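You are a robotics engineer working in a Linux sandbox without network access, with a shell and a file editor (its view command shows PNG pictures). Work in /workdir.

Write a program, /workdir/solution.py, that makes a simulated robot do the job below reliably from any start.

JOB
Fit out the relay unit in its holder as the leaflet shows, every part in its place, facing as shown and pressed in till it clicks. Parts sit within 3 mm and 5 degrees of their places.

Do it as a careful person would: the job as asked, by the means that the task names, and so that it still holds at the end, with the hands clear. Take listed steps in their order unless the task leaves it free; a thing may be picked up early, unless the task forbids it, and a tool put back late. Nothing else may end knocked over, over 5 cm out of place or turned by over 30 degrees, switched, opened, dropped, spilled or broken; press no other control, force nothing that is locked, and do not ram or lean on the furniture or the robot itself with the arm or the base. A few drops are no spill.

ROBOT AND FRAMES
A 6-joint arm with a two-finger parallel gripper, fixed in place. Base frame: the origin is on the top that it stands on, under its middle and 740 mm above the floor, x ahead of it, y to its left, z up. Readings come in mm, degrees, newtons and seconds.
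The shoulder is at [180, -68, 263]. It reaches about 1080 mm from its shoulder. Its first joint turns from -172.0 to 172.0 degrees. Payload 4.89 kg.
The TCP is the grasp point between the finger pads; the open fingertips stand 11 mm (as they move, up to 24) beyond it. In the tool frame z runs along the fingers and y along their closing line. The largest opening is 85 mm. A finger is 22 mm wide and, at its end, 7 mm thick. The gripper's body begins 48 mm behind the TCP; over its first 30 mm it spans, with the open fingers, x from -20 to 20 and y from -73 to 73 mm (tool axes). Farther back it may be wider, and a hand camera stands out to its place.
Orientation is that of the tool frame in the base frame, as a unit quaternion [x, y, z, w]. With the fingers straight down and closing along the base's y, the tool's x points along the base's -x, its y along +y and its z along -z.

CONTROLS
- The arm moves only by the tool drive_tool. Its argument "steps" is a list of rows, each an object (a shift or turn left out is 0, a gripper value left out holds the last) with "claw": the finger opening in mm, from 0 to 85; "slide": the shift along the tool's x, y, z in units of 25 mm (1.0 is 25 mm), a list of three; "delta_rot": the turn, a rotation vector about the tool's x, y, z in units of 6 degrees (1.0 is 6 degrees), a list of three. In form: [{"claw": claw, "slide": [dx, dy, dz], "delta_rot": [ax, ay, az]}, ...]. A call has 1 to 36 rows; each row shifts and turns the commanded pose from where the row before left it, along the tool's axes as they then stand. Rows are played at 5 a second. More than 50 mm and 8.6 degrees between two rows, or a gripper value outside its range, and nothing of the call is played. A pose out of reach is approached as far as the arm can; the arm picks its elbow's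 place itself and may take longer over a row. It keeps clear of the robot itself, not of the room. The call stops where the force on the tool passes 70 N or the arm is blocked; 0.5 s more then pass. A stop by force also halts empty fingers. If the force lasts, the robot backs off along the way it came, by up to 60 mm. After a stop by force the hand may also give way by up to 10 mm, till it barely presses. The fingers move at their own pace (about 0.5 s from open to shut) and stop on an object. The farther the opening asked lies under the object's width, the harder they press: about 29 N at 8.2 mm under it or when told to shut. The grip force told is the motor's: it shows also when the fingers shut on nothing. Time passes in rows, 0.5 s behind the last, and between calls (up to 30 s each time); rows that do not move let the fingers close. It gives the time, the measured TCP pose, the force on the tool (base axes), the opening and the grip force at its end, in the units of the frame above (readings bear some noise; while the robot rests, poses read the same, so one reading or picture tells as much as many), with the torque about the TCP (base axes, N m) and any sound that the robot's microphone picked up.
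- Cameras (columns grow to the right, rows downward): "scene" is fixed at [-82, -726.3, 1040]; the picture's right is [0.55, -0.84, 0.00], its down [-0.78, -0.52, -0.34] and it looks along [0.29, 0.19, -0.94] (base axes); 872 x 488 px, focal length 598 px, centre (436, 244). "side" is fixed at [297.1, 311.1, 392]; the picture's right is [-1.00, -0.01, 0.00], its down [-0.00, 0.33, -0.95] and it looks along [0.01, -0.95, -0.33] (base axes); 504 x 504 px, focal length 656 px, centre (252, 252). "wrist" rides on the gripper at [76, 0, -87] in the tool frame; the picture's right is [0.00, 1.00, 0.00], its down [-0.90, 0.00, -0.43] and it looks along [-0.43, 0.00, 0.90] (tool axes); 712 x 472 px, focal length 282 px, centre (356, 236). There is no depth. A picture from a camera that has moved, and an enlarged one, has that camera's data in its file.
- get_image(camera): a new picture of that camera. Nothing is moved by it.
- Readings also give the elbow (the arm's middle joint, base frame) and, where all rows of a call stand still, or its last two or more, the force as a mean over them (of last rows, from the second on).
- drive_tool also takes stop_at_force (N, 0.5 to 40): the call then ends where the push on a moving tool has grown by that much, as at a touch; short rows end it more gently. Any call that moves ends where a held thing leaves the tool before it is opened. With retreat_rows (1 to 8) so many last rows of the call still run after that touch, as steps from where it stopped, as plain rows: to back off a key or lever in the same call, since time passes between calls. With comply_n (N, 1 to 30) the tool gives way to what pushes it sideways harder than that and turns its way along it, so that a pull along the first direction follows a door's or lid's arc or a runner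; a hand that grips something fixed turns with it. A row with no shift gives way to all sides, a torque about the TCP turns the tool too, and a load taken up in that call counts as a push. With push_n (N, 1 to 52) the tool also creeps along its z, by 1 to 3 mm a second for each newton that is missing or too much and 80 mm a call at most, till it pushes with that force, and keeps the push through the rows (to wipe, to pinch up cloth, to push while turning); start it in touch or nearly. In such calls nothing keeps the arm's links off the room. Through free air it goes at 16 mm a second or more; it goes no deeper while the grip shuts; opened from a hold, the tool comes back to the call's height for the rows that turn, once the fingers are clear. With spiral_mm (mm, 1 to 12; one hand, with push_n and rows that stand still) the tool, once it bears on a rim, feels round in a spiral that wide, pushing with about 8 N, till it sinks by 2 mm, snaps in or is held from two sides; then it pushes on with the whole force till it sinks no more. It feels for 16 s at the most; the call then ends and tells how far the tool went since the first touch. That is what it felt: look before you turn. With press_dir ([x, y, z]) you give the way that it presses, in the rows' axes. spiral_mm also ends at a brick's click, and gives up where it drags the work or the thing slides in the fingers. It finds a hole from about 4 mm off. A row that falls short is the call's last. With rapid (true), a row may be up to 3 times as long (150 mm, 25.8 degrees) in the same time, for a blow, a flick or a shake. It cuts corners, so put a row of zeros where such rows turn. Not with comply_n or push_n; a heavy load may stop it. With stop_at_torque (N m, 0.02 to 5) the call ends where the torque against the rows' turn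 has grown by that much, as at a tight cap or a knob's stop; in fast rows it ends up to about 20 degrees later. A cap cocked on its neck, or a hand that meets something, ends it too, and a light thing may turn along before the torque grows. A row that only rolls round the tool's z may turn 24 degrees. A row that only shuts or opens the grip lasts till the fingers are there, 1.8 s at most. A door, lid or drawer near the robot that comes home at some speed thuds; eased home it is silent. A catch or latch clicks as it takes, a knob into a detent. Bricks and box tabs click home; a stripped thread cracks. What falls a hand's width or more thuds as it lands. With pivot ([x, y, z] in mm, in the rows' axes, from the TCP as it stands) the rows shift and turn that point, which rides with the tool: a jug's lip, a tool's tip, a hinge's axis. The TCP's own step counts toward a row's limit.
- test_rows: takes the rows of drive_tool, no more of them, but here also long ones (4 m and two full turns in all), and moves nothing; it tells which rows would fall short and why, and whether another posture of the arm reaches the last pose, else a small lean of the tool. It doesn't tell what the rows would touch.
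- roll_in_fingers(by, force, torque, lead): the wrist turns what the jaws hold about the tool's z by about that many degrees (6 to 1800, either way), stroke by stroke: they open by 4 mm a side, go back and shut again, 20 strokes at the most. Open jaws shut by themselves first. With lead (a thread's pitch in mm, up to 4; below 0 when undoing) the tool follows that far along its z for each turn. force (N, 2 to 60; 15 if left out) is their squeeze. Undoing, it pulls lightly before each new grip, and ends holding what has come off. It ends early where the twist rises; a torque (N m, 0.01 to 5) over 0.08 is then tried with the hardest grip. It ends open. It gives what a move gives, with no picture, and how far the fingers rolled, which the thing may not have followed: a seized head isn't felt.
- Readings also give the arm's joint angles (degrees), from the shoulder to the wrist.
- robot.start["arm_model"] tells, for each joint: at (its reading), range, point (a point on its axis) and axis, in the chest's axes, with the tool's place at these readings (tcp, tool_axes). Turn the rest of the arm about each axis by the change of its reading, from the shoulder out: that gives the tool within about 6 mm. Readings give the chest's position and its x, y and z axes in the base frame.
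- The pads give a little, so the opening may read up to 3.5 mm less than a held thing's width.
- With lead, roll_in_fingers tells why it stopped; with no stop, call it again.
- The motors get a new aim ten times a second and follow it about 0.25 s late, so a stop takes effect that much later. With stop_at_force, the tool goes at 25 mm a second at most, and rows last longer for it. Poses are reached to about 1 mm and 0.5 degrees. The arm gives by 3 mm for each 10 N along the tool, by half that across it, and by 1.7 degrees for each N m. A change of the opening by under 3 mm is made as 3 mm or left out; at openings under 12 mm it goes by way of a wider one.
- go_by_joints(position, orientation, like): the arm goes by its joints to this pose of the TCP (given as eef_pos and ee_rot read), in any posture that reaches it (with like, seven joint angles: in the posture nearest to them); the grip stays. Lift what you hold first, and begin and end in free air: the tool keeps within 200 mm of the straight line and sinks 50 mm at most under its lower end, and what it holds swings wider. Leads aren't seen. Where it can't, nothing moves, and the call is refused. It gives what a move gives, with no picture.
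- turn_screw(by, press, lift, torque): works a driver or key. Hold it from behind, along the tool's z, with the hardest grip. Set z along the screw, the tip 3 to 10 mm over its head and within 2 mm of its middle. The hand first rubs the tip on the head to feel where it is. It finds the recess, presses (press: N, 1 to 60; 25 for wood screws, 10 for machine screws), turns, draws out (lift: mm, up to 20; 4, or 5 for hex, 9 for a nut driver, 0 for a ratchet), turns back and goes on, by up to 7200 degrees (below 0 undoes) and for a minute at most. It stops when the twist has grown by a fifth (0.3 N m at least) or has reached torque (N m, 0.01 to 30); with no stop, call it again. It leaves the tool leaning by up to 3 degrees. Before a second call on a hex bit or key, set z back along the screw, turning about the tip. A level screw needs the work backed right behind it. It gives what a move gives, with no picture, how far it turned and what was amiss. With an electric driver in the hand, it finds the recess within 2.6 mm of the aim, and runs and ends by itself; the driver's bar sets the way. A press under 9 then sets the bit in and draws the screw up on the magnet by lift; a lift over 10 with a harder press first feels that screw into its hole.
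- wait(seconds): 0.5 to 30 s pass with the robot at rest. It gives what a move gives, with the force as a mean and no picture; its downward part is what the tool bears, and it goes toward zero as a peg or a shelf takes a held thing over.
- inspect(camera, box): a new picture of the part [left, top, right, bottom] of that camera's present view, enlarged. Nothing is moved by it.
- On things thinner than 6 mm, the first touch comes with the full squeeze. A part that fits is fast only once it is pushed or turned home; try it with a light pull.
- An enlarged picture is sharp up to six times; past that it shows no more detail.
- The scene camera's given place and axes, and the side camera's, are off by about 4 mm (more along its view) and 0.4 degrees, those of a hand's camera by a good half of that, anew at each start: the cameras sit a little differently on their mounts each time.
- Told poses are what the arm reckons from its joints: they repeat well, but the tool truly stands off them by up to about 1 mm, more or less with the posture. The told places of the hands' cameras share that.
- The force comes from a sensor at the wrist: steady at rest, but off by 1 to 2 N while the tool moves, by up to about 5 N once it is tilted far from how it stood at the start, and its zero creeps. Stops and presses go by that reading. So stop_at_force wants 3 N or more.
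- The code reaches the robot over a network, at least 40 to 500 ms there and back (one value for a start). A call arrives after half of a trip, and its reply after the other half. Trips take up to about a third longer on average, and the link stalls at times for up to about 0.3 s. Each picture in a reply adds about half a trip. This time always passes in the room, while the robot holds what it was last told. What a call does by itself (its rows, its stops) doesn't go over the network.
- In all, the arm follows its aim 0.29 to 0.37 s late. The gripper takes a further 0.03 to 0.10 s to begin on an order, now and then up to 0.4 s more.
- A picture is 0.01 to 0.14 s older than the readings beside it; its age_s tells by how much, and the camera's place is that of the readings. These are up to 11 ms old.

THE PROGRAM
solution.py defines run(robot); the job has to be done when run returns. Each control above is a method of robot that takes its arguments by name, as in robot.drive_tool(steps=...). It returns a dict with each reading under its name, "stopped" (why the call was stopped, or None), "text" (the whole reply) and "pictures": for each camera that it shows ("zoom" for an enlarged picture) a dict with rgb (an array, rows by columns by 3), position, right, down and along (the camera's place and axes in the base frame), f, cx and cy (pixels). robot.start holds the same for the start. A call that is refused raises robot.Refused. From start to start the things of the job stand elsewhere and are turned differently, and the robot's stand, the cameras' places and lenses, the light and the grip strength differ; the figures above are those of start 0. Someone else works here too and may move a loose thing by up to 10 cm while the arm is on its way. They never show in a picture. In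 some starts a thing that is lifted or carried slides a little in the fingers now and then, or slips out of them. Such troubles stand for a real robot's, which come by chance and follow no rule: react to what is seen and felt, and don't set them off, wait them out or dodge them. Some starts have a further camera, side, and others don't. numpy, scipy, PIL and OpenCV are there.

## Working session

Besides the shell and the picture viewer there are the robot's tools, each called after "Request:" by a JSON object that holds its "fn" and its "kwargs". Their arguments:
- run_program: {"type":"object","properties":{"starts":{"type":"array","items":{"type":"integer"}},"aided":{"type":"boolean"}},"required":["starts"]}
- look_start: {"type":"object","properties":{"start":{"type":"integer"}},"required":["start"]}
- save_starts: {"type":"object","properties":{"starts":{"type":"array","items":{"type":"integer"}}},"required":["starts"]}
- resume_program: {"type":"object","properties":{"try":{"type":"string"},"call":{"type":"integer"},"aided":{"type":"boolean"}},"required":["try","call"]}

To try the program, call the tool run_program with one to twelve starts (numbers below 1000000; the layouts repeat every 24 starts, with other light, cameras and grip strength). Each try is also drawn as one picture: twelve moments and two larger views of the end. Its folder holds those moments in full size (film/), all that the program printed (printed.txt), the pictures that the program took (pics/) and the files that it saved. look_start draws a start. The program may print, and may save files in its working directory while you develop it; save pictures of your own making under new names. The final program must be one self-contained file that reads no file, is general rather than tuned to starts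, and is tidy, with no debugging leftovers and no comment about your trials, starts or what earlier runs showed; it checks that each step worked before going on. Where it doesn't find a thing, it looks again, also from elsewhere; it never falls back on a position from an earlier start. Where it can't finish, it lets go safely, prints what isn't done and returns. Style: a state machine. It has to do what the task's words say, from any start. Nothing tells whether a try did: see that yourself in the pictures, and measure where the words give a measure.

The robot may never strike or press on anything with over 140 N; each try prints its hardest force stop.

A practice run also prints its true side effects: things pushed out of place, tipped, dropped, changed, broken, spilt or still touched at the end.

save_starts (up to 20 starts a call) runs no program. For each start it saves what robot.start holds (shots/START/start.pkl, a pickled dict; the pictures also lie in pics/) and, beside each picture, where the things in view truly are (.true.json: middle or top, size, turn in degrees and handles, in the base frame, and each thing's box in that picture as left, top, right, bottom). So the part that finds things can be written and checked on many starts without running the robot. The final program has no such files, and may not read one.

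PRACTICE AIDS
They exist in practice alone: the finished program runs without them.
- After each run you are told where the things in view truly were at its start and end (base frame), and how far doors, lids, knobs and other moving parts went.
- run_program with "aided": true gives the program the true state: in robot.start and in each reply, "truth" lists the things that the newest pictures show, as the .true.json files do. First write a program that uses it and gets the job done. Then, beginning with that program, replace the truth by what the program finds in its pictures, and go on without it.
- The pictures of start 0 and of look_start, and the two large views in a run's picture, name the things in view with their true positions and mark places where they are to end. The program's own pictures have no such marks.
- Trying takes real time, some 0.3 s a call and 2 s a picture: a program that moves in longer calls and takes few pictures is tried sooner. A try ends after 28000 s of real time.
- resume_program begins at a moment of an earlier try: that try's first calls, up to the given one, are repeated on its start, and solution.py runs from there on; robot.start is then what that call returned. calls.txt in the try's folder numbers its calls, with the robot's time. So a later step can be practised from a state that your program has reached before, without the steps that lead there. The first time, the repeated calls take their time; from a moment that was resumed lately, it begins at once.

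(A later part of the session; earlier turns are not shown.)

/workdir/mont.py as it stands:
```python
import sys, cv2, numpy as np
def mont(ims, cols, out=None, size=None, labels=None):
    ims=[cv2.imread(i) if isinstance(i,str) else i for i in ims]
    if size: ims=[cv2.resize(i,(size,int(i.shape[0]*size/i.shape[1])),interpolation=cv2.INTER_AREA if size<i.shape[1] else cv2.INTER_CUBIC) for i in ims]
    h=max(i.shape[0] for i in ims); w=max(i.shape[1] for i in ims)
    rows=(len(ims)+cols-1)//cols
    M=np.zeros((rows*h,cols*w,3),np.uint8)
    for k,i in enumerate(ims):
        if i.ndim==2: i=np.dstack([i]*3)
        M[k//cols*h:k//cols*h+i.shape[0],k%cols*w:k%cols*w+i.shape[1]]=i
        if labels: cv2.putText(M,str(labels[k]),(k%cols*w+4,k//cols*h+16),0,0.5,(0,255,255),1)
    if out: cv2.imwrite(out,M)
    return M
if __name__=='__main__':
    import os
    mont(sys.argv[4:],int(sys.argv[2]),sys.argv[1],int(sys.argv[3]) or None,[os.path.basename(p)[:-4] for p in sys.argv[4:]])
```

```bash
cd /workdir; cat src/d_arm.py src/e_plan.py
```

```text
# --------------------------------------------------------------------------------------
# The arm
# --------------------------------------------------------------------------------------

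ROW_SHIFT, ROW_TURN, ROWS_A_CALL = 25.0, 6.0, 36
STILL = {"slide": [0.0, 0.0, 0.0]}
FINGERS_DOWN = np.diag([-1.0, 1.0, -1.0])


class Trouble(Exception):
    """Something went otherwise than meant; the state machine decides what follows."""


def tool_axes(yaw, pitch=0.0):
    """Fingers down, the camera on the side opposite to the heading yaw, and raised by pitch."""
    return turn((0, 0, yaw)) @ FINGERS_DOWN @ turn((0, pitch, 0))


def viewpoint(target, yaw, pitch, distance):
    """The tool pose from which the hand camera sees the target, clear of the fingers."""
    axes = tool_axes(yaw, pitch) @ CAMERA_ON_TOOL[:3, :3]
    sight = axes @ turn((14, 0, 0))[:, 2]
    return pose(np.asarray(target) - distance * sight, axes) @ inverse(CAMERA_ON_TOOL)


def row_between(start, end):
    step = inverse(start) @ end
    return {"slide": (step[:3, 3] / ROW_SHIFT).tolist(), "delta_rot": (turn_of(step) / ROW_TURN).tolist()}


def rows_along(poses):
    return [row_between(a, b) for a, b in zip(poses, poses[1:])]


class Links:
    """The arm's measures, from its model: enough to tell its posture for a pose of the tool."""

    def __init__(self, start):
        model = start["arm_model"]
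        points, axes = np.array(model["point"]), unit(model["axis"])
        across = axes[1]
        flat = points - np.outer(points @ across, across)
        self.shoulder = carry(pose(start["chest position"], np.array(start["chest axes"]).T), points[0])
        self.upper, self.lower = np.linalg.norm(flat[3] - flat[1]), np.linalg.norm(flat[4] - flat[3])
        self.aside = (np.array(model["tcp"]) - points[0]) @ across
        self.wrist = abs((points[6] - points[4]) @ axes[5])
        self.hand = (np.array(model["tcp"]) - points[5]) @ axes[6]

    def centre(self, place):
        return place[:3, 3] - self.hand * place[:3, 2]

    def swung(self, place, angle):
        return pose(self.shoulder) @ flat_pose(0, 0, 0, angle) @ pose(-self.shoulder) @ place

    def swing(self, point):
        """The first joint's angle that brings the arm's plane to the point."""
        offset = point - self.shoulder
        return heading(offset) - np.degrees(np.arcsin(min(1.0, self.aside / np.hypot(*offset[:2]))))

    def posture(self, place):
        """The elbow's bend and the last joint's angle, and the middles of the two wrist joints."""
        centre = self.centre(place)
        across = turn((0, 0, self.swing(centre) + 90))[:, 0]
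        inward = unit(np.cross(across, place[:3, 2]))
        joint = centre + self.wrist * inward
        span = np.linalg.norm(joint - self.aside * across - self.shoulder)
        bend = (span ** 2 - self.upper ** 2 - self.lower ** 2) / (2 * self.upper * self.lower)
        twist = heading((inward @ place[:3, 0], -inward @ place[:3, 1]))
        return np.degrees(np.arccos(np.clip(bend, -1, 1))), twist, centre, joint

    def strain(self, place):
        """Zero for an easy pose, more towards the arm's limits, and infinite beyond them."""
        bend, twist, centre, joint = self.posture(place)
        if not 12 < bend < 158 or abs(twist) > 168 or min(centre[2], joint[2]) < 105:
            return np.inf
        return max(0.0, 28 - bend) / 8 + max(0.0, bend - 148) / 5

    def path(self, start, end, step=45.0, turn_step=8.0):
        """Poses from start to end that swing round the shoulder and never wind up the wrist."""
        def split(place):
            centre = self.centre(place)
            offset, swing = centre - self.shoulder, self.swing(centre)
            yaw = swing - wrapped(swing - heading(place[:3, 1]) + 90)
            tilt = turn_of(tool_axes(yaw).T @ place[:3, :3])
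            return np.r_[heading(offset), np.hypot(*offset[:2]), place[2, 3], yaw, tilt]

        def join(values):
            bearing, radius, height, yaw, *tilt = values
            axes = tool_axes(yaw) @ turn(tilt)
            x, y, _ = self.shoulder + turn((0, 0, bearing)) @ (radius, 0, 0) + self.hand * axes[:, 2]
            return pose((x, y, height), axes)

        ends = split(start), split(end)
        fine = [join(values) for values in np.linspace(*ends, 9)]
        length, angle = 8 * np.max([apart(a, b) for a, b in zip(fine, fine[1:])], axis=0)
        return [join(values) for values in np.linspace(*ends, 2 + int(max(length / step, angle / turn_step)))]


class Arm:
    """The robot, with poses in the frame in which the hand camera's places are told."""

    def __init__(self, robot):
        self.robot, self.links = robot, Links(robot.start)
        picture = robot.start["pictures"]["wrist"]
        self.lens = picture["f"], np.array([picture["cx"], picture["cy"]]), np.array(picture["rgb"].shape[1::-1])
        self.mount, self.cast = np.eye(4), np.zeros(2)
        self.offsets = [self.tool_of(picture)[:3, 3] - robot.start["eef_pos"]]
        self.note(robot.start)

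    @staticmethod
    def tool_of(picture):
        return camera_pose(picture) @ inverse(CAMERA_ON_TOOL)

    def note(self, reply):
        self.reply, self.opening = reply, reply["opening"]
        self.place = pose(reply["eef_pos"] + np.mean(self.offsets, axis=0),
                          Rotation.from_quat(reply["ee_rot"]).as_matrix())
        return reply

    def drive(self, rows, **options):
        """Plays the rows; tells whether all of them were played."""
        for first in range(0, len(rows), ROWS_A_CALL):
            reply = self.note(self.robot.drive_tool(steps=rows[first:first + ROWS_A_CALL], **options))
            if reply["stopped"] or "out of reach" in reply["text"]:
                return False
        return True

    def move(self, *stations, opening=None, step=45.0, **options):
        """Goes by way of the stations; tells whether the last one was reached."""
        poses = [self.place]
        for station in stations:
            poses += self.links.path(poses[-1], station, step)[1:]
        rows = rows_along(poses)
        if opening is not None:
            rows[0]["claw"] = float(opening)
        played = self.drive(rows + [STILL], **options)
        distance, angle = apart(self.place, stations[-1])
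        return played and distance < 4 and angle < 2

    def can_go(self, *stations):
        """Asks whether the arm can go by way of the stations without meeting itself."""
        poses = [self.place]
        for station in stations:
            poses += self.links.path(poses[-1], station, 90.0, 30.0)[1:]
        try:
            return not self.robot.test_rows(steps=rows_along(poses)).get("would fall short")
        except self.robot.Refused:
            return False

    def settle(self, target, within=0.3):
        """Takes out what is left between the tool and the target."""
        for _ in range(3):
            distance, angle = apart(self.place, target)
            if distance < within and angle < within or not self.move(target):
                break

    def grip(self, opening):
        self.drive([{"claw": float(opening)}, STILL, STILL])

    def look(self, points=None, blockers=()):
        """A picture from the hand camera, enlarged so that it just holds the points."""
        focal, centre, size = self.lens
        if points is None:
            picture = self.robot.get_image(camera="wrist")["pictures"]["wrist"]
        else:
            local = carry(inverse(self.place @ CAMERA_ON_TOOL @ self.mount), points)
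            pixels = np.clip(local[:, :2] / np.maximum(local[:, 2:], 1.0) * focal + centre, 0, size)
            low, high = pixels.min(axis=0), pixels.max(axis=0)
            half = size / 2 * np.clip(np.max((high - low) / size), 1 / 6, 1.0)
            middle = np.clip((low + high) / 2, half, size - half)
            box = [int(round(side)) for side in np.r_[middle - half, middle + half]]
            picture = self.robot.inspect(camera="wrist", box=box)["pictures"]["zoom"]
        self.place = self.tool_of(picture)
        self.offsets.append(self.place[:3, 3] - self.reply["eef_pos"])
        hand = self.place, hand_shape(round(self.opening))
        return View(picture, self.mount, self.cast, [hand, *blockers])


# --------------------------------------------------------------------------------------
# Choosing a grasp
# --------------------------------------------------------------------------------------

PICK_PLAY, RELEASE_PLAY = 9.0, 6.0
HOVER = 45.0


class Grasp:
    """The tool's pose in the part's frame, and the width between the pads."""

    def __init__(self, tool, width):
        self.tool, self.width = tool, width


def room(tool, openings, obstacles):
    """The least room round the hand, at these openings, down to the table and to the obstacles."""
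    least = 10.0
    for opening in openings:
        hand = tool, hand_shape(round(opening))
        least = min(least, carry(tool, hand[1].corners)[:, 2].min(), *(gap(hand, other) for other in obstacles))
    return least


def pitch_of(tool):
    return np.degrees(np.arctan2(tool[2, 0], -tool[2, 2]))


def holds(kind, axis, axes):
    """Tool poses with these axes whose pads lie on the part's body, the deepest first, each with
    the area that a pad covers."""
    middle, half = kind.body.mean(axis=1), np.diff(kind.body, axis=1)[:, 0] / 2
    first, second = (k for k in range(3) if k != axis)
    face = np.zeros((225, 3))
    face[:, [first, second]] = np.stack(np.meshgrid(*[np.arange(-7, 8) / 7.5] * 2), axis=-1).reshape(-1, 2)
    across, along = (face * half) @ axes[:, 0], (face * half) @ axes[:, 2]
    extent = half @ np.abs(axes[:, 2])
    for depth in np.arange(min(2 * extent, 18.0), 4.0, -1.0) - extent:
        area = np.mean((np.abs(across) < 11) & (along < depth)) * 4 * half[first] * half[second]
        yield pose(middle + axes[:, 2] * (depth - fingertip(2 * half[axis])), axes), area


def grasps(kind, start, goal, links, obstacles, front):
    """Grasps that take the part at start and set it down at goal, as (cost, grasp), the best
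    first. front is the level direction in which the camera is best kept."""
    ways = []
    for axis, side, angle in product(range(3), (1, -1), range(0, 360, 5)):
        closing, width = side * np.eye(3)[axis], float(np.diff(kind.body[axis])[0])
        if width > 70 or max(abs(start[2, :3] @ closing), abs(goal[2, :3] @ closing)) > 0.3:
            continue
        pointing = turn(closing * angle) @ np.eye(3)[axis - 1]
        axes = np.c_[np.cross(closing, pointing), closing, pointing]
        if not all(-33 < pitch_of(place[:3, :3] @ axes) < 67 for place in (start, goal)):
            continue
        tool = next(holds(kind, axis, axes))[0]
        cost = width / 10
        for end in (start @ tool, goal @ tool):
            cost += abs(pitch_of(end)) / 20 + max(0.0, -end[:3, 0] @ front)
            cost += max(links.strain(end), links.strain(shifted(end, HOVER * UP)))
        if np.isfinite(cost):
            ways.append((cost, axis, axes, width))
    found = []
    for cost, axis, axes, width in sorted(ways, key=lambda way: way[0]):
        for tool, area in holds(kind, axis, axes):
            least = min(room(start @ tool, (width, width + PICK_PLAY), obstacles),
                        room(goal @ tool, (width, width + RELEASE_PLAY), obstacles))
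            if least > 2.0 and area > 30:
                found.append((cost + 100 / area, Grasp(tool, width)))
                break
    return sorted(found, key=lambda option: option[0])
```

```bash
cd /workdir; cat x_job.py dev_hooks.py lib.py build.sh
```

```text
SAFE = 60.0
KINDS = sorted(dict.fromkeys(step.kind for step in STEPS), key=lambda kind: -kind.shape.radius)


class Part:
    def __init__(self, kind, place):
        self.kind, self.place = kind, place

    @property
    def body(self):
        return self.place, self.kind.shape


def grown(place, shape, by):
    corners = carry(place, shape.corners)
    return np.concatenate([corners + by * step for step in np.r_[np.eye(3)[:2], -np.eye(3)[:2]]])


class Job:
    def __init__(self, robot):
        self.robot, self.arm = robot, Arm(robot)
        self.loose, self.seated, self.held, self.part = [], [], None, None

    def others(self):
        return [part.body for part in self.loose + self.seated if part is not self.part]

    def obstacles(self):
        slots = [(part.place, FUSE_SLOT) for part in self.loose if part.kind.stands_at > TRAY_FLOOR]
        return [(self.board, BOARD_BODY)] + [(tray, TRAY) for tray in self.trays] + slots + self.others()

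    def raised(self, tool, level=SAFE):
        lowest = carry(tool, hand_shape(round(self.arm.opening)).corners)[:, 2].min()
        if self.held is not None:
            lowest = min(lowest, carry(tool @ self.held, self.part.kind.shape.corners)[:, 2].min())
        return shifted(tool, UP * max(0.0, level - lowest))

    def travel(self, target, **options):
        return self.arm.move(self.raised(self.arm.place), self.raised(target), target, **options)

    def begin(self):
        arm, robot = self.arm, self.robot
        scene = View(robot.start["pictures"]["scene"])
        score, board = Sweep([scene], pose(arm.links.shoulder * (1, 1, 0)), (950, 950), 6, 140).best(BOARD_AFAR, np.eye(4), 1)[0]
        yaw = heading(board[:3, 1])
        over = viewpoint(board[:3, 3], yaw, 15, 450)
        swing = arm.links.swing(over[:3, 3]) - arm.links.swing(arm.place[:3, 3])
        high = shifted(arm.place, UP * max(0, 320 - arm.place[2, 3]))
        for share in (0, 0.2, 0.35, 0.5):
            if arm.can_go(arm.links.swung(high, share * swing), over):
                arm.move(arm.links.swung(high, share * swing), over, opening=12)
                break
        view = arm.look(); _tag(tag='over')
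        score, board = Sweep([view], board, (80, 80), 3, 140).best(BOARD_AFAR, np.eye(4), 1)[0]
        self.trays = [p for _, p in Sweep([view], board, (450, 250), 6, 170).best(TRAY_AFAR, np.eye(4), 2, (0, 180))]
        arm.cast = colour_cast(view, self.trays)
        yaw = heading(board[:3, 1])
        views = []
        for u, dy, pitch, dist in ((0, 0, 25, 260), (-50, 0, -5, 160), (50, -90, -12, 170), (-40, -90, 20, 170), (0, -150, 20, 200)):
            self.travel(viewpoint(carry(board, (u, 0, 25)), yaw + dy, pitch, dist))
            views.append(arm.look(grown(board, BOARD, 6))); _tag(tag='cal', board=board)
        self.board, arm.mount = calibrate(views, board)
        _say('board', _short(self.board), 'mount', _short(arm.mount), 'cast', arm.cast)
        for tray in sorted(self.trays, key=lambda t: -np.linalg.norm(t[:2, 3])):
            for pitch in (25, 15, 5, -5):
                to = viewpoint(carry(self.board, carry(inverse(self.board), tray[:3, 3]) + (0, 25, 0)), yaw, pitch, 290)
                if arm.links.strain(to) < 1.5: break
            self.travel(to)
            view = arm.look(carry(tray, TRAY.corners * (1.0, 1.0, 3))); _tag(tag='tray', tray=tray)
            sweep = Sweep([view], tray, (105, 130), 2, 75)
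            for kind in KINDS:
                for _, rough in sweep.best(kind.shape, pose((0, 0, kind.stands_at)), 3, (0, kind.period)):
                    if any(gap((rough, kind.shape), p.body) < -3 for p in self.loose) or _ < 0.5:
                        continue
                    m, place = pinpoint([view], kind.shape, rough, 9, 10, (0, 180) if kind.period == 360 else (0,))
                    _say(kind.name, round(_, 2), round(m, 2), _short(place))
                    if m > 0.6:
                        self.loose.append(Part(kind, place))

    def faced(self, kind, place):
        if kind.period == 360:
            return place
        return min((place @ flat_pose(0, 0, 0, a) for a in range(0, 360, kind.period)), key=lambda p: apart(p, self.board)[1])

    def fit_part(self, step):
        arm = self.arm
        part = self.part = min((p for p in self.loose if p.kind is step.kind), key=lambda p: apart(p.place, self.board)[0])
        shape = part.kind.shape
        part.place = self.faced(part.kind, part.place)
        goal = self.board @ step.seat
        t = _time.time()
        options = grasps(part.kind, part.place, goal, arm.links, self.obstacles(), -self.board[:3, 1])
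        _say('==', step.name, part.kind.name, _short(part.place), len(options), 'grasps', round(_time.time() - t, 1), 's')
        for cost, grasp in options[:12]:
            at, to = part.place @ grasp.tool, goal @ grasp.tool
            if arm.can_go(self.raised(arm.place), self.raised(at), at, self.raised(at, 90), self.raised(to, 90), to):
                break
        else:
            raise Trouble('no grasp')
        _say('grasp cost', round(cost, 2), 'pitch', round(pitch_of(at), 1), 'yaw', round(heading(at[:3, 1]) - 90), 'tool', _short(grasp.tool), 'w', grasp.width)
        opening = max(grasp.width + PICK_PLAY, 13)
        self.travel(self.raised(at), opening=opening)
        view = arm.look(grown(*part.body, 14), self.others()); _tag(tag='hover', step=step.name, opening=arm.opening, place=part.place)
        m, place = pinpoint([view], shape, part.place, 10, 10, (0, 180) if part.kind.period == 360 else (0,))
        place = self.faced(part.kind, place)
        _say('hover', round(m, 2), _short(inverse(part.place) @ place))
        if m < 0.55:
            arm.look(); _tag(tag='lost')
            print(step.name, 'not where it was', m); self.loose.remove(part); return
        part.place = place
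        at = part.place @ grasp.tool
        arm.move(self.raised(at), shifted(at, 25 * UP))
        arm.move(at, step=8, stop_at_force=8)
        view = arm.look(grown(*part.body, 6), self.others()); _tag(tag='at', step=step.name, opening=arm.opening, place=part.place)
        place = fit([view], shape, part.place, (1, 1, 0.2, 0.2, 0.2, 2), (1.0, 0.7, 0.5))
        _say('at', round(merit([view], shape, place), 2), _short(inverse(part.place) @ place), 'tool off', _short(inverse(place @ grasp.tool) @ arm.place))
        part.place = place
        held = inverse(arm.place) @ part.place
        arm.grip(0)
        self.held = held
        to = goal @ inverse(held)
        if not self.travel(self.raised(to)):
            print(step.name, 'carry', arm.reply['stopped'], arm.reply['eef_pos'], arm.opening)
        for level in (None, 5):
            if level:
                arm.move(self.raised(to), self.raised(to, SOCKET_RIM + level + 4 * (step.kind is GUARD)))
            around = carry(goal, np.c_[rectangle(80, 70), np.full(4, 5)])
            view = arm.look(np.r_[grown(arm.place @ self.held, shape, 8), around], self.others())
            _tag(tag='held', step=step.name, opening=arm.opening, held=self.held, board=self.board, mount=arm.mount)
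            about = arm.place @ pose((0, 0, 18))
            place = fit([view], shape, arm.place @ self.held, (1.5, 1, 1.5, 1, 3, 2), (1.5, 1.0, 0.7, 0.5), about)
            m = merit([view], shape, place)
            _say('held', round(m, 2), _short(inverse(about) @ place @ inverse(arm.place @ self.held) @ about))
            if m < 0.5:
                arm.look(); _tag(tag='lost')
                print(step.name, 'not seen in hand', m, arm.opening)
                if arm.opening < grasp.width - 4:
                    self.held = None; self.loose.remove(part); return
            self.held = inverse(arm.place) @ place
            if step.kind is not GUARD:
                view.blockers.append((place, shape))
            board = fit([view], BOARD, self.board, (0.7, 0.7, 0.3, 0.05, 0.05, 0.2), (1.2, 0.8, 0.5), goal)
            _say('board', round(support([view], BOARD, board), 2), _short(inverse(goal) @ board @ step.seat))
            goal = board @ step.seat
            self.board = board
            to = goal @ inverse(self.held)
        def where(text):
            _say(text, _short(inverse(goal) @ arm.place @ self.held), arm.reply['force'], arm.reply['wrist_torque'])
        arm.settle(shifted(to, UP * (arm.place[2, 3] - to[2, 3])))
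        where('settled')
        arm.move(shifted(to, -1 * UP), step=1.2, stop_at_force=4)
        where('touch')
        down = (-arm.place[2, :3]).tolist()
        for push in (15, 25, 35):
            arm.drive([STILL] * 5, push_n=push, press_dir=down)
            where('push %d' % push)
            if 'click' in arm.reply['text']:
                break
        else:
            print(step.name, 'no click')
        arm.grip(max(grasp.width + RELEASE_PLAY, 13))
        self.held = None
        arm.move(self.raised(arm.place, 65))
        self.loose.remove(part); self.seated.append(part); part.place = goal
        view = arm.look(np.r_[grown(goal, shape, 10)], self.others()); _tag(tag='seated', step=step.name, opening=arm.opening, place=goal, mount=arm.mount)
        place = fit([view], shape, goal, (0.4, 0.4, 3, 1, 1, 1), (2, 1.5, 1.0, 0.7, 0.5))
        _say('seated', round(merit([view], shape, place), 2), _short(inverse(goal) @ place))


def run(robot):
    job = Job(robot)
    job.begin()
    for step in STEPS:
        try:
            job.fit_part(step)
        except (Trouble, ValueError) as e:
            print(step.name, repr(e))


# ---- development hooks ----
import pickle as _pickle, time as _time
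np.set_printoptions(precision=2, suppress=True, linewidth=200)
_LOG = []
_TRACE = open('trace.txt', 'w')
_print = print


def _say(*a):
    _print(*a, file=_TRACE, flush=True)


def print(*a):
    _print(*a)
    _say(*a)


def _short(place):
    return np.r_[place[:3, 3], turn_of(place)].round(2)


class _Spy:
    def __init__(self, robot):
        self._robot, self.start, self.Refused, self.n = robot, robot.start, robot.Refused, 0

    def __getattr__(self, name):
        def call(**kw):
            t = _time.time()
            self.n += 1
            reply = getattr(self._robot, name)(**kw)
            rest = {k: (np.round(v, 2).tolist() if k != 'steps' and not isinstance(v, str) else v) for k, v in kw.items() if k != 'steps'}
            extra = [l for l in reply['text'].split('\n') if l.split(':')[0] not in ('joints allow a turn about the tool\'s z of', 't', 'eef_pos', 'ee_rot', 'force', 'wrist_torque', 'opening', 'gripper_force', 'joint angles', 'elbow', 'chest position', 'chest axes', 'mean force')]
            if name in ('inspect', 'get_image'):
                p = list(reply['pictures'].values())[0]
                _LOG.append({k: v for k, v in p.items() if k != 'rgb'} | {'png': cv2.imencode('.jpg', p['rgb'][:, :, ::-1], [cv2.IMWRITE_JPEG_QUALITY, 98, cv2.IMWRITE_JPEG_SAMPLING_FACTOR, cv2.IMWRITE_JPEG_SAMPLING_FACTOR_444])[1], 'call': self.n, 'camera': kw['camera']})
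                _say(f'    [{self.n}] pic {len(_LOG) - 1} {kw["camera"]} f{p["f"]:.0f} ({_time.time() - t:.1f}s)')
            else:
                _say(f'    [{self.n}] {name} {len(kw.get("steps", ()))} {rest or ""} t{reply.get("t")} p{reply.get("eef_pos")} F{reply.get("force")} op{reply.get("opening")}/{reply.get("gripper_force")} {reply["stopped"] or ""} {" | ".join(extra)[:400]} ({_time.time() - t:.1f}s)')
            self.truth = reply.get('truth', getattr(self, 'truth', None))
            return reply
        return call


def _tag(**kw):
    _LOG[-1].update(kw)


_run = run


def run(robot):
    try:
        _run(_Spy(robot))
    finally:
        _pickle.dump(_LOG, open('log.pkl', 'wb'))
import glob, pickle, json, time
from mont import mont
for _f in sorted(glob.glob('/workdir/src/[a-e]_*.py')): exec(compile(open(_f).read(),_f,'exec'))
np.set_printoptions(precision=2,suppress=True,linewidth=200)
def load(r):
    L=pickle.load(open(glob.glob(f'/workdir/runs/{r}*/log.pkl')[0],'rb'))
    for z in L:
        if 'png' in z: z['rgb']=cv2.imdecode(z.pop('png'),1)[:,:,::-1].copy()
    return L
def bgr(z): return np.ascontiguousarray((z['rgb'] if isinstance(z,dict) else z.rgb)[:,:,::-1])
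def draw(view,shape,place,im=None,color=(0,0,255)):
    im=bgr(view) if im is None else im
    P,n,w=view.edge_samples(shape,place)
    for (u,v),o in zip(view.project(P),w): cv2.circle(im,(int((u-.5)*16),int((v-.5)*16)),14,color if o==1 else (255,0,255),-1,cv2.LINE_AA,4)
    return im
def short(p): return np.r_[p[:3,3],turn_of(p)].round(2)
def hand_view(z,mount=None,cast=(0,0),opening=12): return View(z,mount,cast,[(Arm.tool_of(z),hand_shape(round(z.get('opening',opening))))])
#!/bin/bash
# usage: build.sh main.py [final]
cd /workdir
cat src/[a-e]_*.py $1 > solution.py
[ "$2" = final ] || cat dev_hooks.py >> solution.py
python3 -m py_compile solution.py && wc -l solution.py
```

```bash
cd /workdir; ls runs/012_start1; cut -c1-260 runs/012_start1/trace.txt | head -120
```

```text
calls.txt
film
film.png
log.pkl
pics
printed.txt
solution.py
trace.txt
    [1] test_rows 7  tNone pNone FNone opNone/None  every row is in reach (1.1s)
    [2] drive_tool 14  t4.9 p[353.4, -593.6, 345.4] F[-0.1, 0.2, 0.1] op11.6/0.0   (3.2s)
    [3] pic 0 wrist f282 (1.3s)
    [4] drive_tool 7  t7.7 p[364.6, -602.5, 167.1] F[-0.2, 0.3, 0.2] op11.6/0.0   (1.8s)
    [5] pic 1 wrist f888 (1.2s)
    [6] drive_tool 7  t10.0 p[309.9, -553.1, 98.9] F[0.4, 0.6, 0.7] op11.6/0.0   (1.6s)
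    [7] pic 2 wrist f508 (1.2s)
    [8] drive_tool 15  t13.9 p[271.2, -677.7, 111.3] F[0.0, 0.9, 0.3] op11.6/0.0   (3.0s)
    [9] pic 3 wrist f430 (1.2s)
    [10] drive_tool 8  t16.5 p[272.3, -628.5, 85.9] F[0.2, 1.1, 0.7] op11.6/0.0   (1.8s)
    [11] pic 4 wrist f393 (1.7s)
    [12] drive_tool 11  t19.6 p[210.0, -638.1, 115.8] F[0.9, 1.9, 0.8] op11.6/0.1   (2.3s)
    [13] pic 5 wrist f464 (1.1s)
board [ 273.28 -599.89    0.22    0.05   -0.1   -90.04] mount [ 2.43  0.04 -3.08 -0.07 -0.03  0.06] cast [-0.01 -0.01]
    [14] drive_tool 23  t26.5 p[320.6, -873.1, 198.2] F[0.1, 1.0, 0.9] op11.6/0.0   (4.8s)
    [15] pic 6 wrist f499 (1.5s)
processor module 0.7 0.72 [ 332.2  -910.69    3.58    0.12    0.11  -84.91]
heat sink 0.82 0.67 [ 383.   -825.25    4.78    0.14    0.22  -76.37]
heat sink 0.69 0.67 [ 383.83 -825.47    4.19   -0.35   -0.27  -78.14]
heat sink 0.68 0.67 [ 382.87 -825.38    4.69    0.01    0.04  -76.63]
terminal block 0.81 0.87 [ 277.17 -915.72    3.91    0.25   -0.14  -95.75]
terminal block 0.78 0.84 [ 277.09 -825.62    3.82    0.16   -0.13  -81.78]
supply block 0.78 0.76 [ 331.92 -825.63    4.07    0.06   -0.19  -98.54]
supply block 0.64 0.62 [ 378.28 -823.07    3.82    0.47   -0.32  104.36]
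buzzer 0.76 0.68 [ 384.19 -910.39    3.69    0.03    0.06  -70.98]
yellow fuse 0.92 0.8 [ 219.07 -895.85    7.12   -0.23   -0.22   90.08]
yellow fuse 0.64 0.81 [ 219.06 -895.86    7.1    -0.22   -0.21   90.1 ]
yellow fuse 0.53 0.81 [ 219.09 -895.87    7.11   -0.26   -0.24   89.99]
red fuse 0.95 0.65 [ 218.7  -845.23    6.9    -0.03    0.11  -89.47]
red fuse 0.72 0.66 [ 218.96 -845.39    6.92   -0.01   -0.09   90.83]
red fuse 0.65 0.64 [ 219.28 -845.36    6.97    0.12   -0.01  -85.95]
    [16] drive_tool 18  t33.3 p[362.0, -302.8, 170.8] F[0.8, -0.3, 0.8] op11.6/0.1   (4.5s)
    [17] pic 7 wrist f444 (1.6s)
relay guard 0.84 0.96 [ 304.12 -274.22    4.07   -0.45   -0.28  -70.21]
orange relay 0.87 0.88 [ 177.06 -361.87    4.05   -0.07   -0.07  -66.1 ]
orange relay 0.83 0.87 [ 216.48 -254.43    3.86   -0.09    0.08  -77.45]
orange relay 0.63 0.89 [ 177.09 -361.86    4.1    -0.08   -0.07  -66.1 ]
blue relay 0.78 0.81 [ 244.08 -340.54    4.05   -0.15   -0.1   -58.36]
blue relay 0.73 0.8 [ 149.65 -275.88    4.07   -0.2    -0.27  -82.33]
blue relay 0.58 0.48 [ 151.08 -275.75    4.09   -0.19   -0.19  -81.74]
== K1 orange relay [ 177.06 -361.87    4.05   -0.07   -0.07  -66.1 ] 0 grasps 19.0 s
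K1 Trouble('no grasp')
== K2 blue relay [ 244.08 -340.54    4.05   -0.15   -0.1   -58.36] 55 grasps 5.2 s
    [18] test_rows 10  tNone pNone FNone opNone/None  every row is in reach (19.6s)
grasp cost 1.53 pitch 0.1 yaw 32 tool [   0.     -2.     33.   -127.28  127.28    0.  ] w 12.6
    [19] drive_tool 9  t62.1 p[241.9, -340.5, 84.6] F[0.3, 0.0, 1.0] op21.6/0.0   (2.7s)
    [20] pic 8 wrist f1480 (1.0s)
hover 0.89 [-0.13  0.79  0.05  0.27 -0.01 -0.44]
    [21] drive_tool 3  t64.1 p[241.0, -341.4, 62.5] F[-0.6, 0.4, 0.7] op21.6/0.0   (1.2s)
    [22] drive_tool 5 {'stop_at_force': 8} t66.1 p[242.1, -340.7, 36.9] F[0.2, 0.1, 1.1] op21.6/0.1   (1.4s)
    [23] pic 9 wrist f1373 (1.5s)
at 0.87 [0.1  0.02 0.09 0.07 0.03 0.09] tool off [-0.23 -0.04  0.13 -0.1  -0.04  0.42]
    [24] drive_tool 3  t67.8 p[242.2, -340.7, 36.8] F[0.2, -0.2, 1.4] op12.8/37.4   (2.0s)
    [25] drive_tool 9  t70.4 p[307.1, -551.7, 93.2] F[0.0, 1.6, 0.4] op12.8/37.7   (3.0s)
    [26] pic 10 wrist f877 (1.1s)
held 0.83 [ 0.18 -0.01 -0.38 -0.11 -0.36  0.46]
board 0.83 [ 0.14  0.14 -0.03 -0.01 -0.01  0.01]
    [27] drive_tool 3  t72.1 p[307.4, -551.6, 64.6] F[-0.4, -0.5, 0.7] op12.8/37.8   (2.0s)
    [28] pic 11 wrist f987 (1.5s)
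held 0.84 [ 0.14 -0.05 -0.17  0.04  0.18  0.31]
board 0.81 [-0.27 -0.1  -0.09 -0.   -0.01 -0.03]
    [29] drive_tool 2  t73.6 p[308.4, -551.9, 64.3] F[0.5, 0.1, 1.0] op12.8/37.6   (1.7s)
    [30] drive_tool 2  t74.8 p[307.4, -551.5, 64.3] F[0.7, 0.5, 0.6] op12.8/37.1   (1.5s)
    [31] drive_tool 2  t75.9 p[307.5, -550.9, 65.4] F[0.4, 0.7, 0.6] op12.8/37.7   (1.4s)
settled [-0.47 -0.18 12.16  0.17 -0.21 -0.07] [0.4, 0.7, 0.6] [-0.09, 0.07, 0.01]
    [32] drive_tool 12 {'stop_at_force': 4} t78.2 p[308.0, -551.6, 59.8] F[0.4, 1.0, 1.3] op12.8/37.8 stopped in row 8: the force on the tool changed by as much as was asked; the commanded pose now lies on the row's line, as far along as the tool got stopped i
touch [ 0.15  0.05  6.55 -0.29 -0.09  0.05] [0.4, 1.0, 1.3] [-0.13, 0.03, 0.02]
    [33] drive_tool 5 {'push_n': 15, 'press_dir': [-0.01, 0.0, 1.0]} t79.9 p[307.9, -551.9, 56.8] F[0.1, 4.3, 13.4] op12.8/37.9   (3.1s)
push 15 [ 0.45 -0.05  3.55 -0.29 -0.09  0.05] [0.1, 4.3, 13.4] [0.0, 0.14, 0.02]
    [34] drive_tool 5 {'push_n': 25, 'press_dir': [-0.01, 0.0, 1.0]} t81.7 p[308.0, -552.0, 53.1] F[-1.9, 6.9, 25.2] op12.8/37.8  heard: snap (2.6s)
push 25 [ 0.55  0.04 -0.15 -0.29 -0.09  0.05] [-1.9, 6.9, 25.2] [0.22, -0.01, 0.01]
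    [35] drive_tool 5 {'push_n': 35, 'press_dir': [-0.01, 0.0, 1.0]} t83.5 p[308.1, -552.3, 53.0] F[-3.5, 6.8, 34.4] op12.8/37.9   (2.5s)
push 35 [ 0.78  0.21 -0.25 -0.17  0.02  0.05] [-3.5, 6.8, 34.4] [0.24, 0.12, 0.01]
K2 no click
    [36] drive_tool 3  t85.9 p[308.0, -552.3, 53.3] F[0.2, 0.3, 1.1] op18.4/0.1   (2.8s)
    [37] drive_tool 2  t87.1 p[308.4, -551.0, 75.4] F[0.4, 0.6, 0.3] op18.4/0.0   (0.9s)
    [38] pic 12 wrist f1358 (1.1s)
seated 0.77 [ 0.44 -0.41  1.36  0.35  0.58  0.4 ]
== K3 blue relay [ 149.65 -275.88    4.07   -0.2    -0.27  -82.33] 41 grasps 3.7 s
    [39] test_rows 12  tNone pNone FNone opNone/None  would fall short: row 6 (row 6: the arm would meet the robot's body; short by 6.0 mm and 0.0 degrees; another posture of the arm reaches the last pose) (2.5s)
    [40] test_rows 12  tNone pNone FNone opNone/None  would fall short: row 6 (row 6: the arm would meet the robot's body; short by 4.0 mm and 0.0 degrees; another posture of the arm reaches the last pose) (1.0s)
    [41] test_rows 12  tNone pNone FNone opNone/None  every row is in reach (0.3s)
grasp cost 4.52 pitch 14.7 yaw -82 tool [   5.05   -2.     35.2    -0.   -165.     -0.  ] w 25.0
    [42] drive_tool 14  t94.9 p[147.4, -281.1, 86.4] F[-0.3, 0.9, 0.1] op33.7/0.0   (2.9s)
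    [43] pic 13 wrist f1686 (1.1s)
hover 0.91 [-0.15  0.74  0.61  0.06  0.25  0.04]
    [44] drive_tool 3  t96.8 p[147.8, -280.8, 64.6] F[0.2, 1.0, 1.0] op33.7/0.1   (1.3s)
    [45] drive_tool 5 {'stop_at_force': 8} t98.7 p[147.9, -280.0, 40.5] F[0.1, 1.2, 0.3] op33.7/0.0   (2.2s)
    [46] pic 14 wrist f1688 (1.1s)
at 0.86 [-0.26  0.08  0.1  -0.02 -0.02  0.  ] tool off [ 0.54 -0.01 -0.16  0.05 -0.08 -0.06]
    [47] drive_tool 3  t100.5 p[148.0, -280.0, 40.7] F[-0.4, 0.8, -0.3] op24.8/38.2   (1.9s)
    [48] drive_tool 12  t103.7 p[307.9, -588.3, 93.9] F[0.3, 1.5, 0.6] op24.8/37.6   (4.0s)
    [49] pic 15 wrist f1025 (1.6s)
held 0.92 [ 0.43  0.05 -0.43 -0.19 -0.46 -0.29]
board 0.84 [ 0.7  -0.01  0.19 -0.    0.   -0.02]
    [50] drive_tool 3  t105.3 p[307.0, -589.3, 66.6] F[-0.4, 1.8, 0.8] op24.8/38.1   (2.1s)
    [51] pic 16 wrist f934 (1.2s)
held 0.9 [ 0.02 -0.03 -0.01  0.14 -0.03  0.01]
board 0.95 [-0.16  0.09 -0.09  0.    0.   -0.01]
    [52] drive_tool 2  t106.8 p[307.0, -589.3, 66.7] F[0.0, 2.1, 0.4] op24.8/37.7   (2.1s)
    [53] drive_tool 2  t108.0 p[307.0, -589.3, 66.7] F[0.0, 2.2, 0.4] op24.8/37.7   (1.3s)
    [54] drive_tool 2  t109.1 p[307.0, -589.3, 66.7] F[-0.1, 2.1, 0.1] op24.8/37.2   (1.6s)
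settled [ 0.16 -0.22 10.76 -0.06  0.01 -0.12] [-0.1, 2.1, 0.1] [-0.28, 0.02, -0.02]
    [55] drive_tool 11 {'stop_at_force': 4} t111.1 p[307.2, -589.0, 63.3] F[0.2, 1.7, 1.3] op24.8/37.4 stopped in row 7: the force on the tool changed by as much as was asked; the commanded pose now lies on the row's line, as far along as the tool got stopped 
touch [-0.14 -0.02  7.36 -0.06  0.01 -0.12] [0.2, 1.7, 1.3] [-0.19, 0.03, 0.0]
    [56] drive_tool 5 {'push_n': 15, 'press_dir': [-0.26, 0.0, 0.96]} t112.9 p[307.1, -589.2, 60.7] F[-1.0, 5.8, 12.7] op24.8/38.1   (3.6s)
push 15 [-0.14 -0.13  4.79 -0.06  0.33 -0.12] [-1.0, 5.8, 12.7] [-0.08, 0.01, 0.0]
    [57] drive_tool 5 {'push_n': 25, 'press_dir': [-0.26, 0.0, 0.96]} t114.6 p[307.3, -589.5, 56.9] F[-2.0, 7.0, 25.7] op24.8/37.8  heard: snap (3.5s)
push 25 [ 0.16  0.07  0.99 -0.06  0.33 -0.12] [-2.0, 7.0, 25.7] [0.06, 0.11, 0.03]
    [58] drive_tool 5 {'push_n': 35, 'press_dir': [-0.26, 0.0, 0.96]} t116.4 p[307.3, -589.6, 56.7] F[-2.8, 9.4, 33.2] op24.8/37.9   (3.1s)
push 35 [ 0.15  0.07  0.8  -0.04  0.49  0.04] [-2.8, 9.4, 33.2] [0.19, 0.11, 0.05]
K3 no click
    [59] drive_tool 3  t118.8 p[307.3, -589.5, 57.0] F[0.2, 1.1, 0.7] op30.8/0.1   (3.6s)
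    [60] drive_tool 2  t119.9 p[307.6, -588.5, 76.8] F[0.2, 1.6, 0.0] op30.8/0.1   (0.9s)
    [61] pic 17 wrist f1688 (1.1s)
seated 0.87 [-0.03 -0.02  1.29 -0.18  0.78 -0.38]
== K4 orange relay [ 177.06 -361.87    4.05   -0.07   -0.07  -66.1 ] 0 grasps 15.0 s
K4 Trouble('no grasp')
== U1 processor module [ 332.2  -910.69    3.58    0.12    0.11  -84.91] 5 grasps 0.4 s
    [62] test_rows 13  tNone pNone FNone opNone/None  every row is in reach (8.8s)
```

```bash
cd /workdir; grep -v "pic \|test_rows" runs/012_start1/trace.txt | sed -n '85,400p' | grep -E "^==|grasp cost|^settled|^touch|^push|^seated|heard|^held|^hover" | sed -E 's/.*(heard: [a-z ,]*).*/   \1/' | cut -c1-150; grep "\[32\]" runs/012_start1/trace.txt
```

```text
push 15 [-0.14 -0.13  4.79 -0.06  0.33 -0.12] [-1.0, 5.8, 12.7] [-0.08, 0.01, 0.0]
   heard: snap 
push 25 [ 0.16  0.07  0.99 -0.06  0.33 -0.12] [-2.0, 7.0, 25.7] [0.06, 0.11, 0.03]
push 35 [ 0.15  0.07  0.8  -0.04  0.49  0.04] [-2.8, 9.4, 33.2] [0.19, 0.11, 0.05]
seated 0.87 [-0.03 -0.02  1.29 -0.18  0.78 -0.38]
== K4 orange relay [ 177.06 -361.87    4.05   -0.07   -0.07  -66.1 ] 0 grasps 15.0 s
== U1 processor module [ 332.2  -910.69    3.58    0.12    0.11  -84.91] 5 grasps 0.4 s
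grasp cost 3.77 pitch -9.9 yaw -85 tool [ -7.41   0.    29.81   0.   170.     0.  ] w 21.0
hover 0.92 [-0.88 -0.68  0.75 -0.01 -0.15 -0.02]
held 0.66 [-0.15 -0.18  0.15  0.31  0.12 -0.72]
held 0.73 [-0.05  0.02  0.08 -0.17 -0.43  0.02]
settled [-0.24 -0.19 10.16  0.13 -0.17  0.23] [-0.6, -0.3, -0.1] [0.03, -0.09, 0.03]
touch [ 0.06  0.21  6.56  0.13 -0.17  0.23] [-0.8, 0.7, 1.0] [-0.17, -0.11, 0.05]
push 15 [-0.56  0.29  2.58  0.29 -0.33  0.25] [-0.1, 6.8, 13.3] [-0.15, -0.05, 0.06]
push 25 [-0.53  0.28  0.74  0.3  -0.    0.17] [-1.2, 6.6, 25.1] [0.2, -0.02, 0.05]
push 35 [-0.53  0.28  0.64  0.3  -0.    0.17] [-1.9, 9.1, 34.9] [0.34, -0.02, 0.05]
seated 0.59 [ 0.14 -0.21 -1.11 -2.53 -0.09 -0.38]
== F1 yellow fuse [ 219.07 -895.85    7.12    0.22   -0.23  -89.92] 0 grasps 7.6 s
== F2 red fuse [ 218.7  -845.23    6.9    -0.03    0.11  -89.47] 0 grasps 11.9 s
== B1 buzzer [ 384.19 -910.39    3.69    0.01    0.07 -100.98] 14 grasps 2.2 s
grasp cost 5.09 pitch -20.0 yaw -101 tool [ -7.67   0.    33.19   0.   160.     0.  ] w 23.0
hover 0.89 [-0.24 -0.75  0.36 -0.   -0.3  20.04]
held 0.59 [-0.39 -0.01  0.77 -0.12 -0.61  0.24]
held 0.61 [ 0.17  0.01 -0.28  0.01  0.11  0.  ]
settled [ 0.5  -0.37 12.44 -0.06  0.07  0.26] [-0.2, 0.6, 0.6] [-0.07, -0.05, 0.03]
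touch [ 0.29  0.5   3.58  0.33 -0.26 -0.08] [0.5, -0.4, 0.5] [-0.03, 0.06, 0.0]
   heard: snap 
push 15 [-0.09  0.55 -0.34  0.25 -0.82 -0.1 ] [-0.1, 4.6, 15.6] [-0.14, 0.1, 0.03]
push 25 [ 0.06  0.6  -0.43  0.17 -0.9  -0.11] [-0.6, 7.1, 23.7] [-0.08, 0.11, 0.01]
push 35 [ 0.41  0.74 -0.59  0.26 -1.16 -0.17] [-1.7, 11.0, 35.5] [-0.09, 0.1, 0.05]
seated 0.62 [-0.41  0.58  0.13 -0.37 -0.41  0.02]
== U2 heat sink [ 383.   -825.25    4.78    0.14    0.22  -76.37] 0 grasps 14.5 s
== X1 terminal block [ 277.09 -825.62    3.82    0.16   -0.13  -81.78] 44 grasps 5.9 s
grasp cost 1.79 pitch 0.0 yaw -82 tool [ -0.     0.    32.97   0.   180.     0.  ] w 14.9
hover 0.92 [-0.24 -0.44 -0.05 -0.05  0.09 -0.08]
held 0.8 [ 0.79  0.05 -0.85  0.3   1.24  1.48]
held 0.84 [-0.04  0.01  0.08 -0.1   0.22  0.01]
settled [-0.47 -0.09 12.25  0.22  0.05 -0.16] [0.0, 0.7, 0.5] [-0.1, 0.01, 0.01]
touch [-0.37 -0.2   5.15  0.22  0.05 -0.16] [-0.1, 1.3, 1.3] [-0.15, -0.01, 0.02]
push 15 [-0.46 -0.31  1.85  0.21  0.21 -0.16] [0.2, 4.4, 13.9] [0.06, 0.14, -0.01]
   heard: snap 
push 25 [-0.4  -0.26  0.85  0.13  0.45 -0.16] [0.1, 7.0, 23.9] [0.25, 0.17, 0.01]
push 35 [-0.31 -0.26  0.75  0.13  0.29 -0.16] [-0.2, 10.5, 34.1] [0.25, 0.18, -0.01]
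seated 0.88 [-0.38 -0.06  1.52 -0.35 -0.3   0.7 ]
== X2 terminal block [ 277.17 -915.72    3.91    0.25   -0.14  -95.75] 17 grasps 3.1 s
grasp cost 2.95 pitch -9.9 yaw -96 tool [ -3.57   0.    35.3    0.   170.     0.  ] w 14.9
hover 0.94 [ 0.03 -0.49 -0.05 -0.13 -0.07 -0.03]
held 0.81 [ 0.48  0.08 -0.9  -0.06  1.24 -0.17]
held 0.86 [ 0.37  0.   -0.59 -0.08 -0.1   0.08]
settled [-0.05 -0.07 12.37 -0.19 -0.13  0.05] [0.8, 0.8, 0.8] [-0.1, 0.13, -0.01]
touch [-0.5  -0.43  4.87  0.23 -0.22  0.01] [0.0, 0.6, 0.3] [-0.04, 0.0, 0.02]
push 15 [-0.45 -0.09  2.27  0.31 -0.13  0.01] [0.2, 6.2, 14.4] [-0.04, 0.08, 0.01]
   heard: snap 
push 25 [-0.64 -0.09  1.35  0.15  0.19 -0.  ] [1.0, 10.9, 24.3] [0.24, 0.15, 0.0]
push 35 [-0.25 -0.09  1.08  0.15 -0.3  -0.  ] [-0.4, 12.8, 35.2] [0.16, 0.14, 0.0]
seated 0.79 [-0.3  -0.11  1.37 -0.05 -0.99 -0.11]
== X3 supply block [ 331.92 -825.63    4.07    0.06   -0.19  -98.54] 36 grasps 6.0 s
grasp cost 2.04 pitch -0.1 yaw -99 tool [ -0.     0.    32.97   0.   180.     0.  ] w 14.9
hover 0.92 [-0.31 -0.48  0.03 -0.05  0.04  0.93]
held 0.77 [-0.44 -0.04  0.74 -0.57  0.67 -0.12]
held 0.7 [-0.26 -0.07  0.4  -0.15  0.7  -0.09]
settled [-0.01  0.27 10.26 -0.07  0.17  0.27] [0.5, 0.5, -0.1] [-0.08, 0.1, 0.01]
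touch [ 0.38 -0.14  3.46 -0.07  0.17  0.27] [0.0, -0.2, 0.8] [-0.06, 0.08, 0.01]
push 15 [ 0.68  0.06  0.16 -0.07  0.17  0.27] [0.2, 4.2, 14.8] [0.09, 0.16, 0.01]
   heard: snap 
push 25 [ 0.32 -0.1  -0.84  0.02  0.08 -0.06] [-0.9, 7.9, 24.0] [0.25, 0.17, 0.15]
push 35 [ 0.48  0.05 -0.95  0.1   0.33 -0.06] [-1.5, 11.3, 35.0] [0.33, 0.05, 0.03]
seated 0.73 [-0.2  -0.1   1.76 -0.46 -1.06 -0.12]
== rails relay guard [ 304.12 -274.22    4.07   -0.45   -0.28  -70.21] 7 grasps 3.0 s
grasp cost 4.71 pitch -0.5 yaw -70 tool [ -0.     0.    36.51   0.   180.     0.  ] w 44.7
hover 0.78 [ 1.87  0.03  0.82  0.12  0.13 -0.12]
held 0.38 [ 0.28 -0.06  0.16  0.18 -0.46  0.05]
held 0.35 [-0.55  0.04 -0.02 -0.3   1.04  0.27]
settled [ 0.24 -0.55 14.71 -0.28  0.17  0.02] [0.7, 0.2, 0.4] [-0.03, 0.13, 0.0]
touch [-0.    0.   10.62 -0.04 -0.24  0.02] [0.0, 1.1, 0.9] [-0.17, 0.03, 0.01]
push 15 [1.53 0.35 1.21 0.04 0.01 0.02] [-1.6, -4.2, 6.6] [-0.06, 0.0, 0.0]
   heard: snap 
push 25 [ 1.98 -0.3  -0.29  0.12  0.25  0.02] [-4.6, 2.7, 26.4] [0.21, -0.02, -0.01]
push 35 [ 2.08 -0.2  -0.29  0.12  0.09  0.02] [-2.6, 4.0, 33.2] [0.19, -0.03, -0.03]
seated 0.41 [-0.04 -0.29 -0.25 -0.38 -0.54  0.15]
    [32] drive_tool 12 {'stop_at_force': 4} t78.2 p[308.0, -551.6, 59.8] F[0.4, 1.0, 1.3] op12.8/37.8 stopped in row 8: the force on the tool changed by as much as was asked; the commanded pose now lies on the row's line, as far along as the tool got stopped in row 8: the force on the tool changed by as much as was asked; the commanded pose now lies on the row's line, as far along as the tool got (3.1s)
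```

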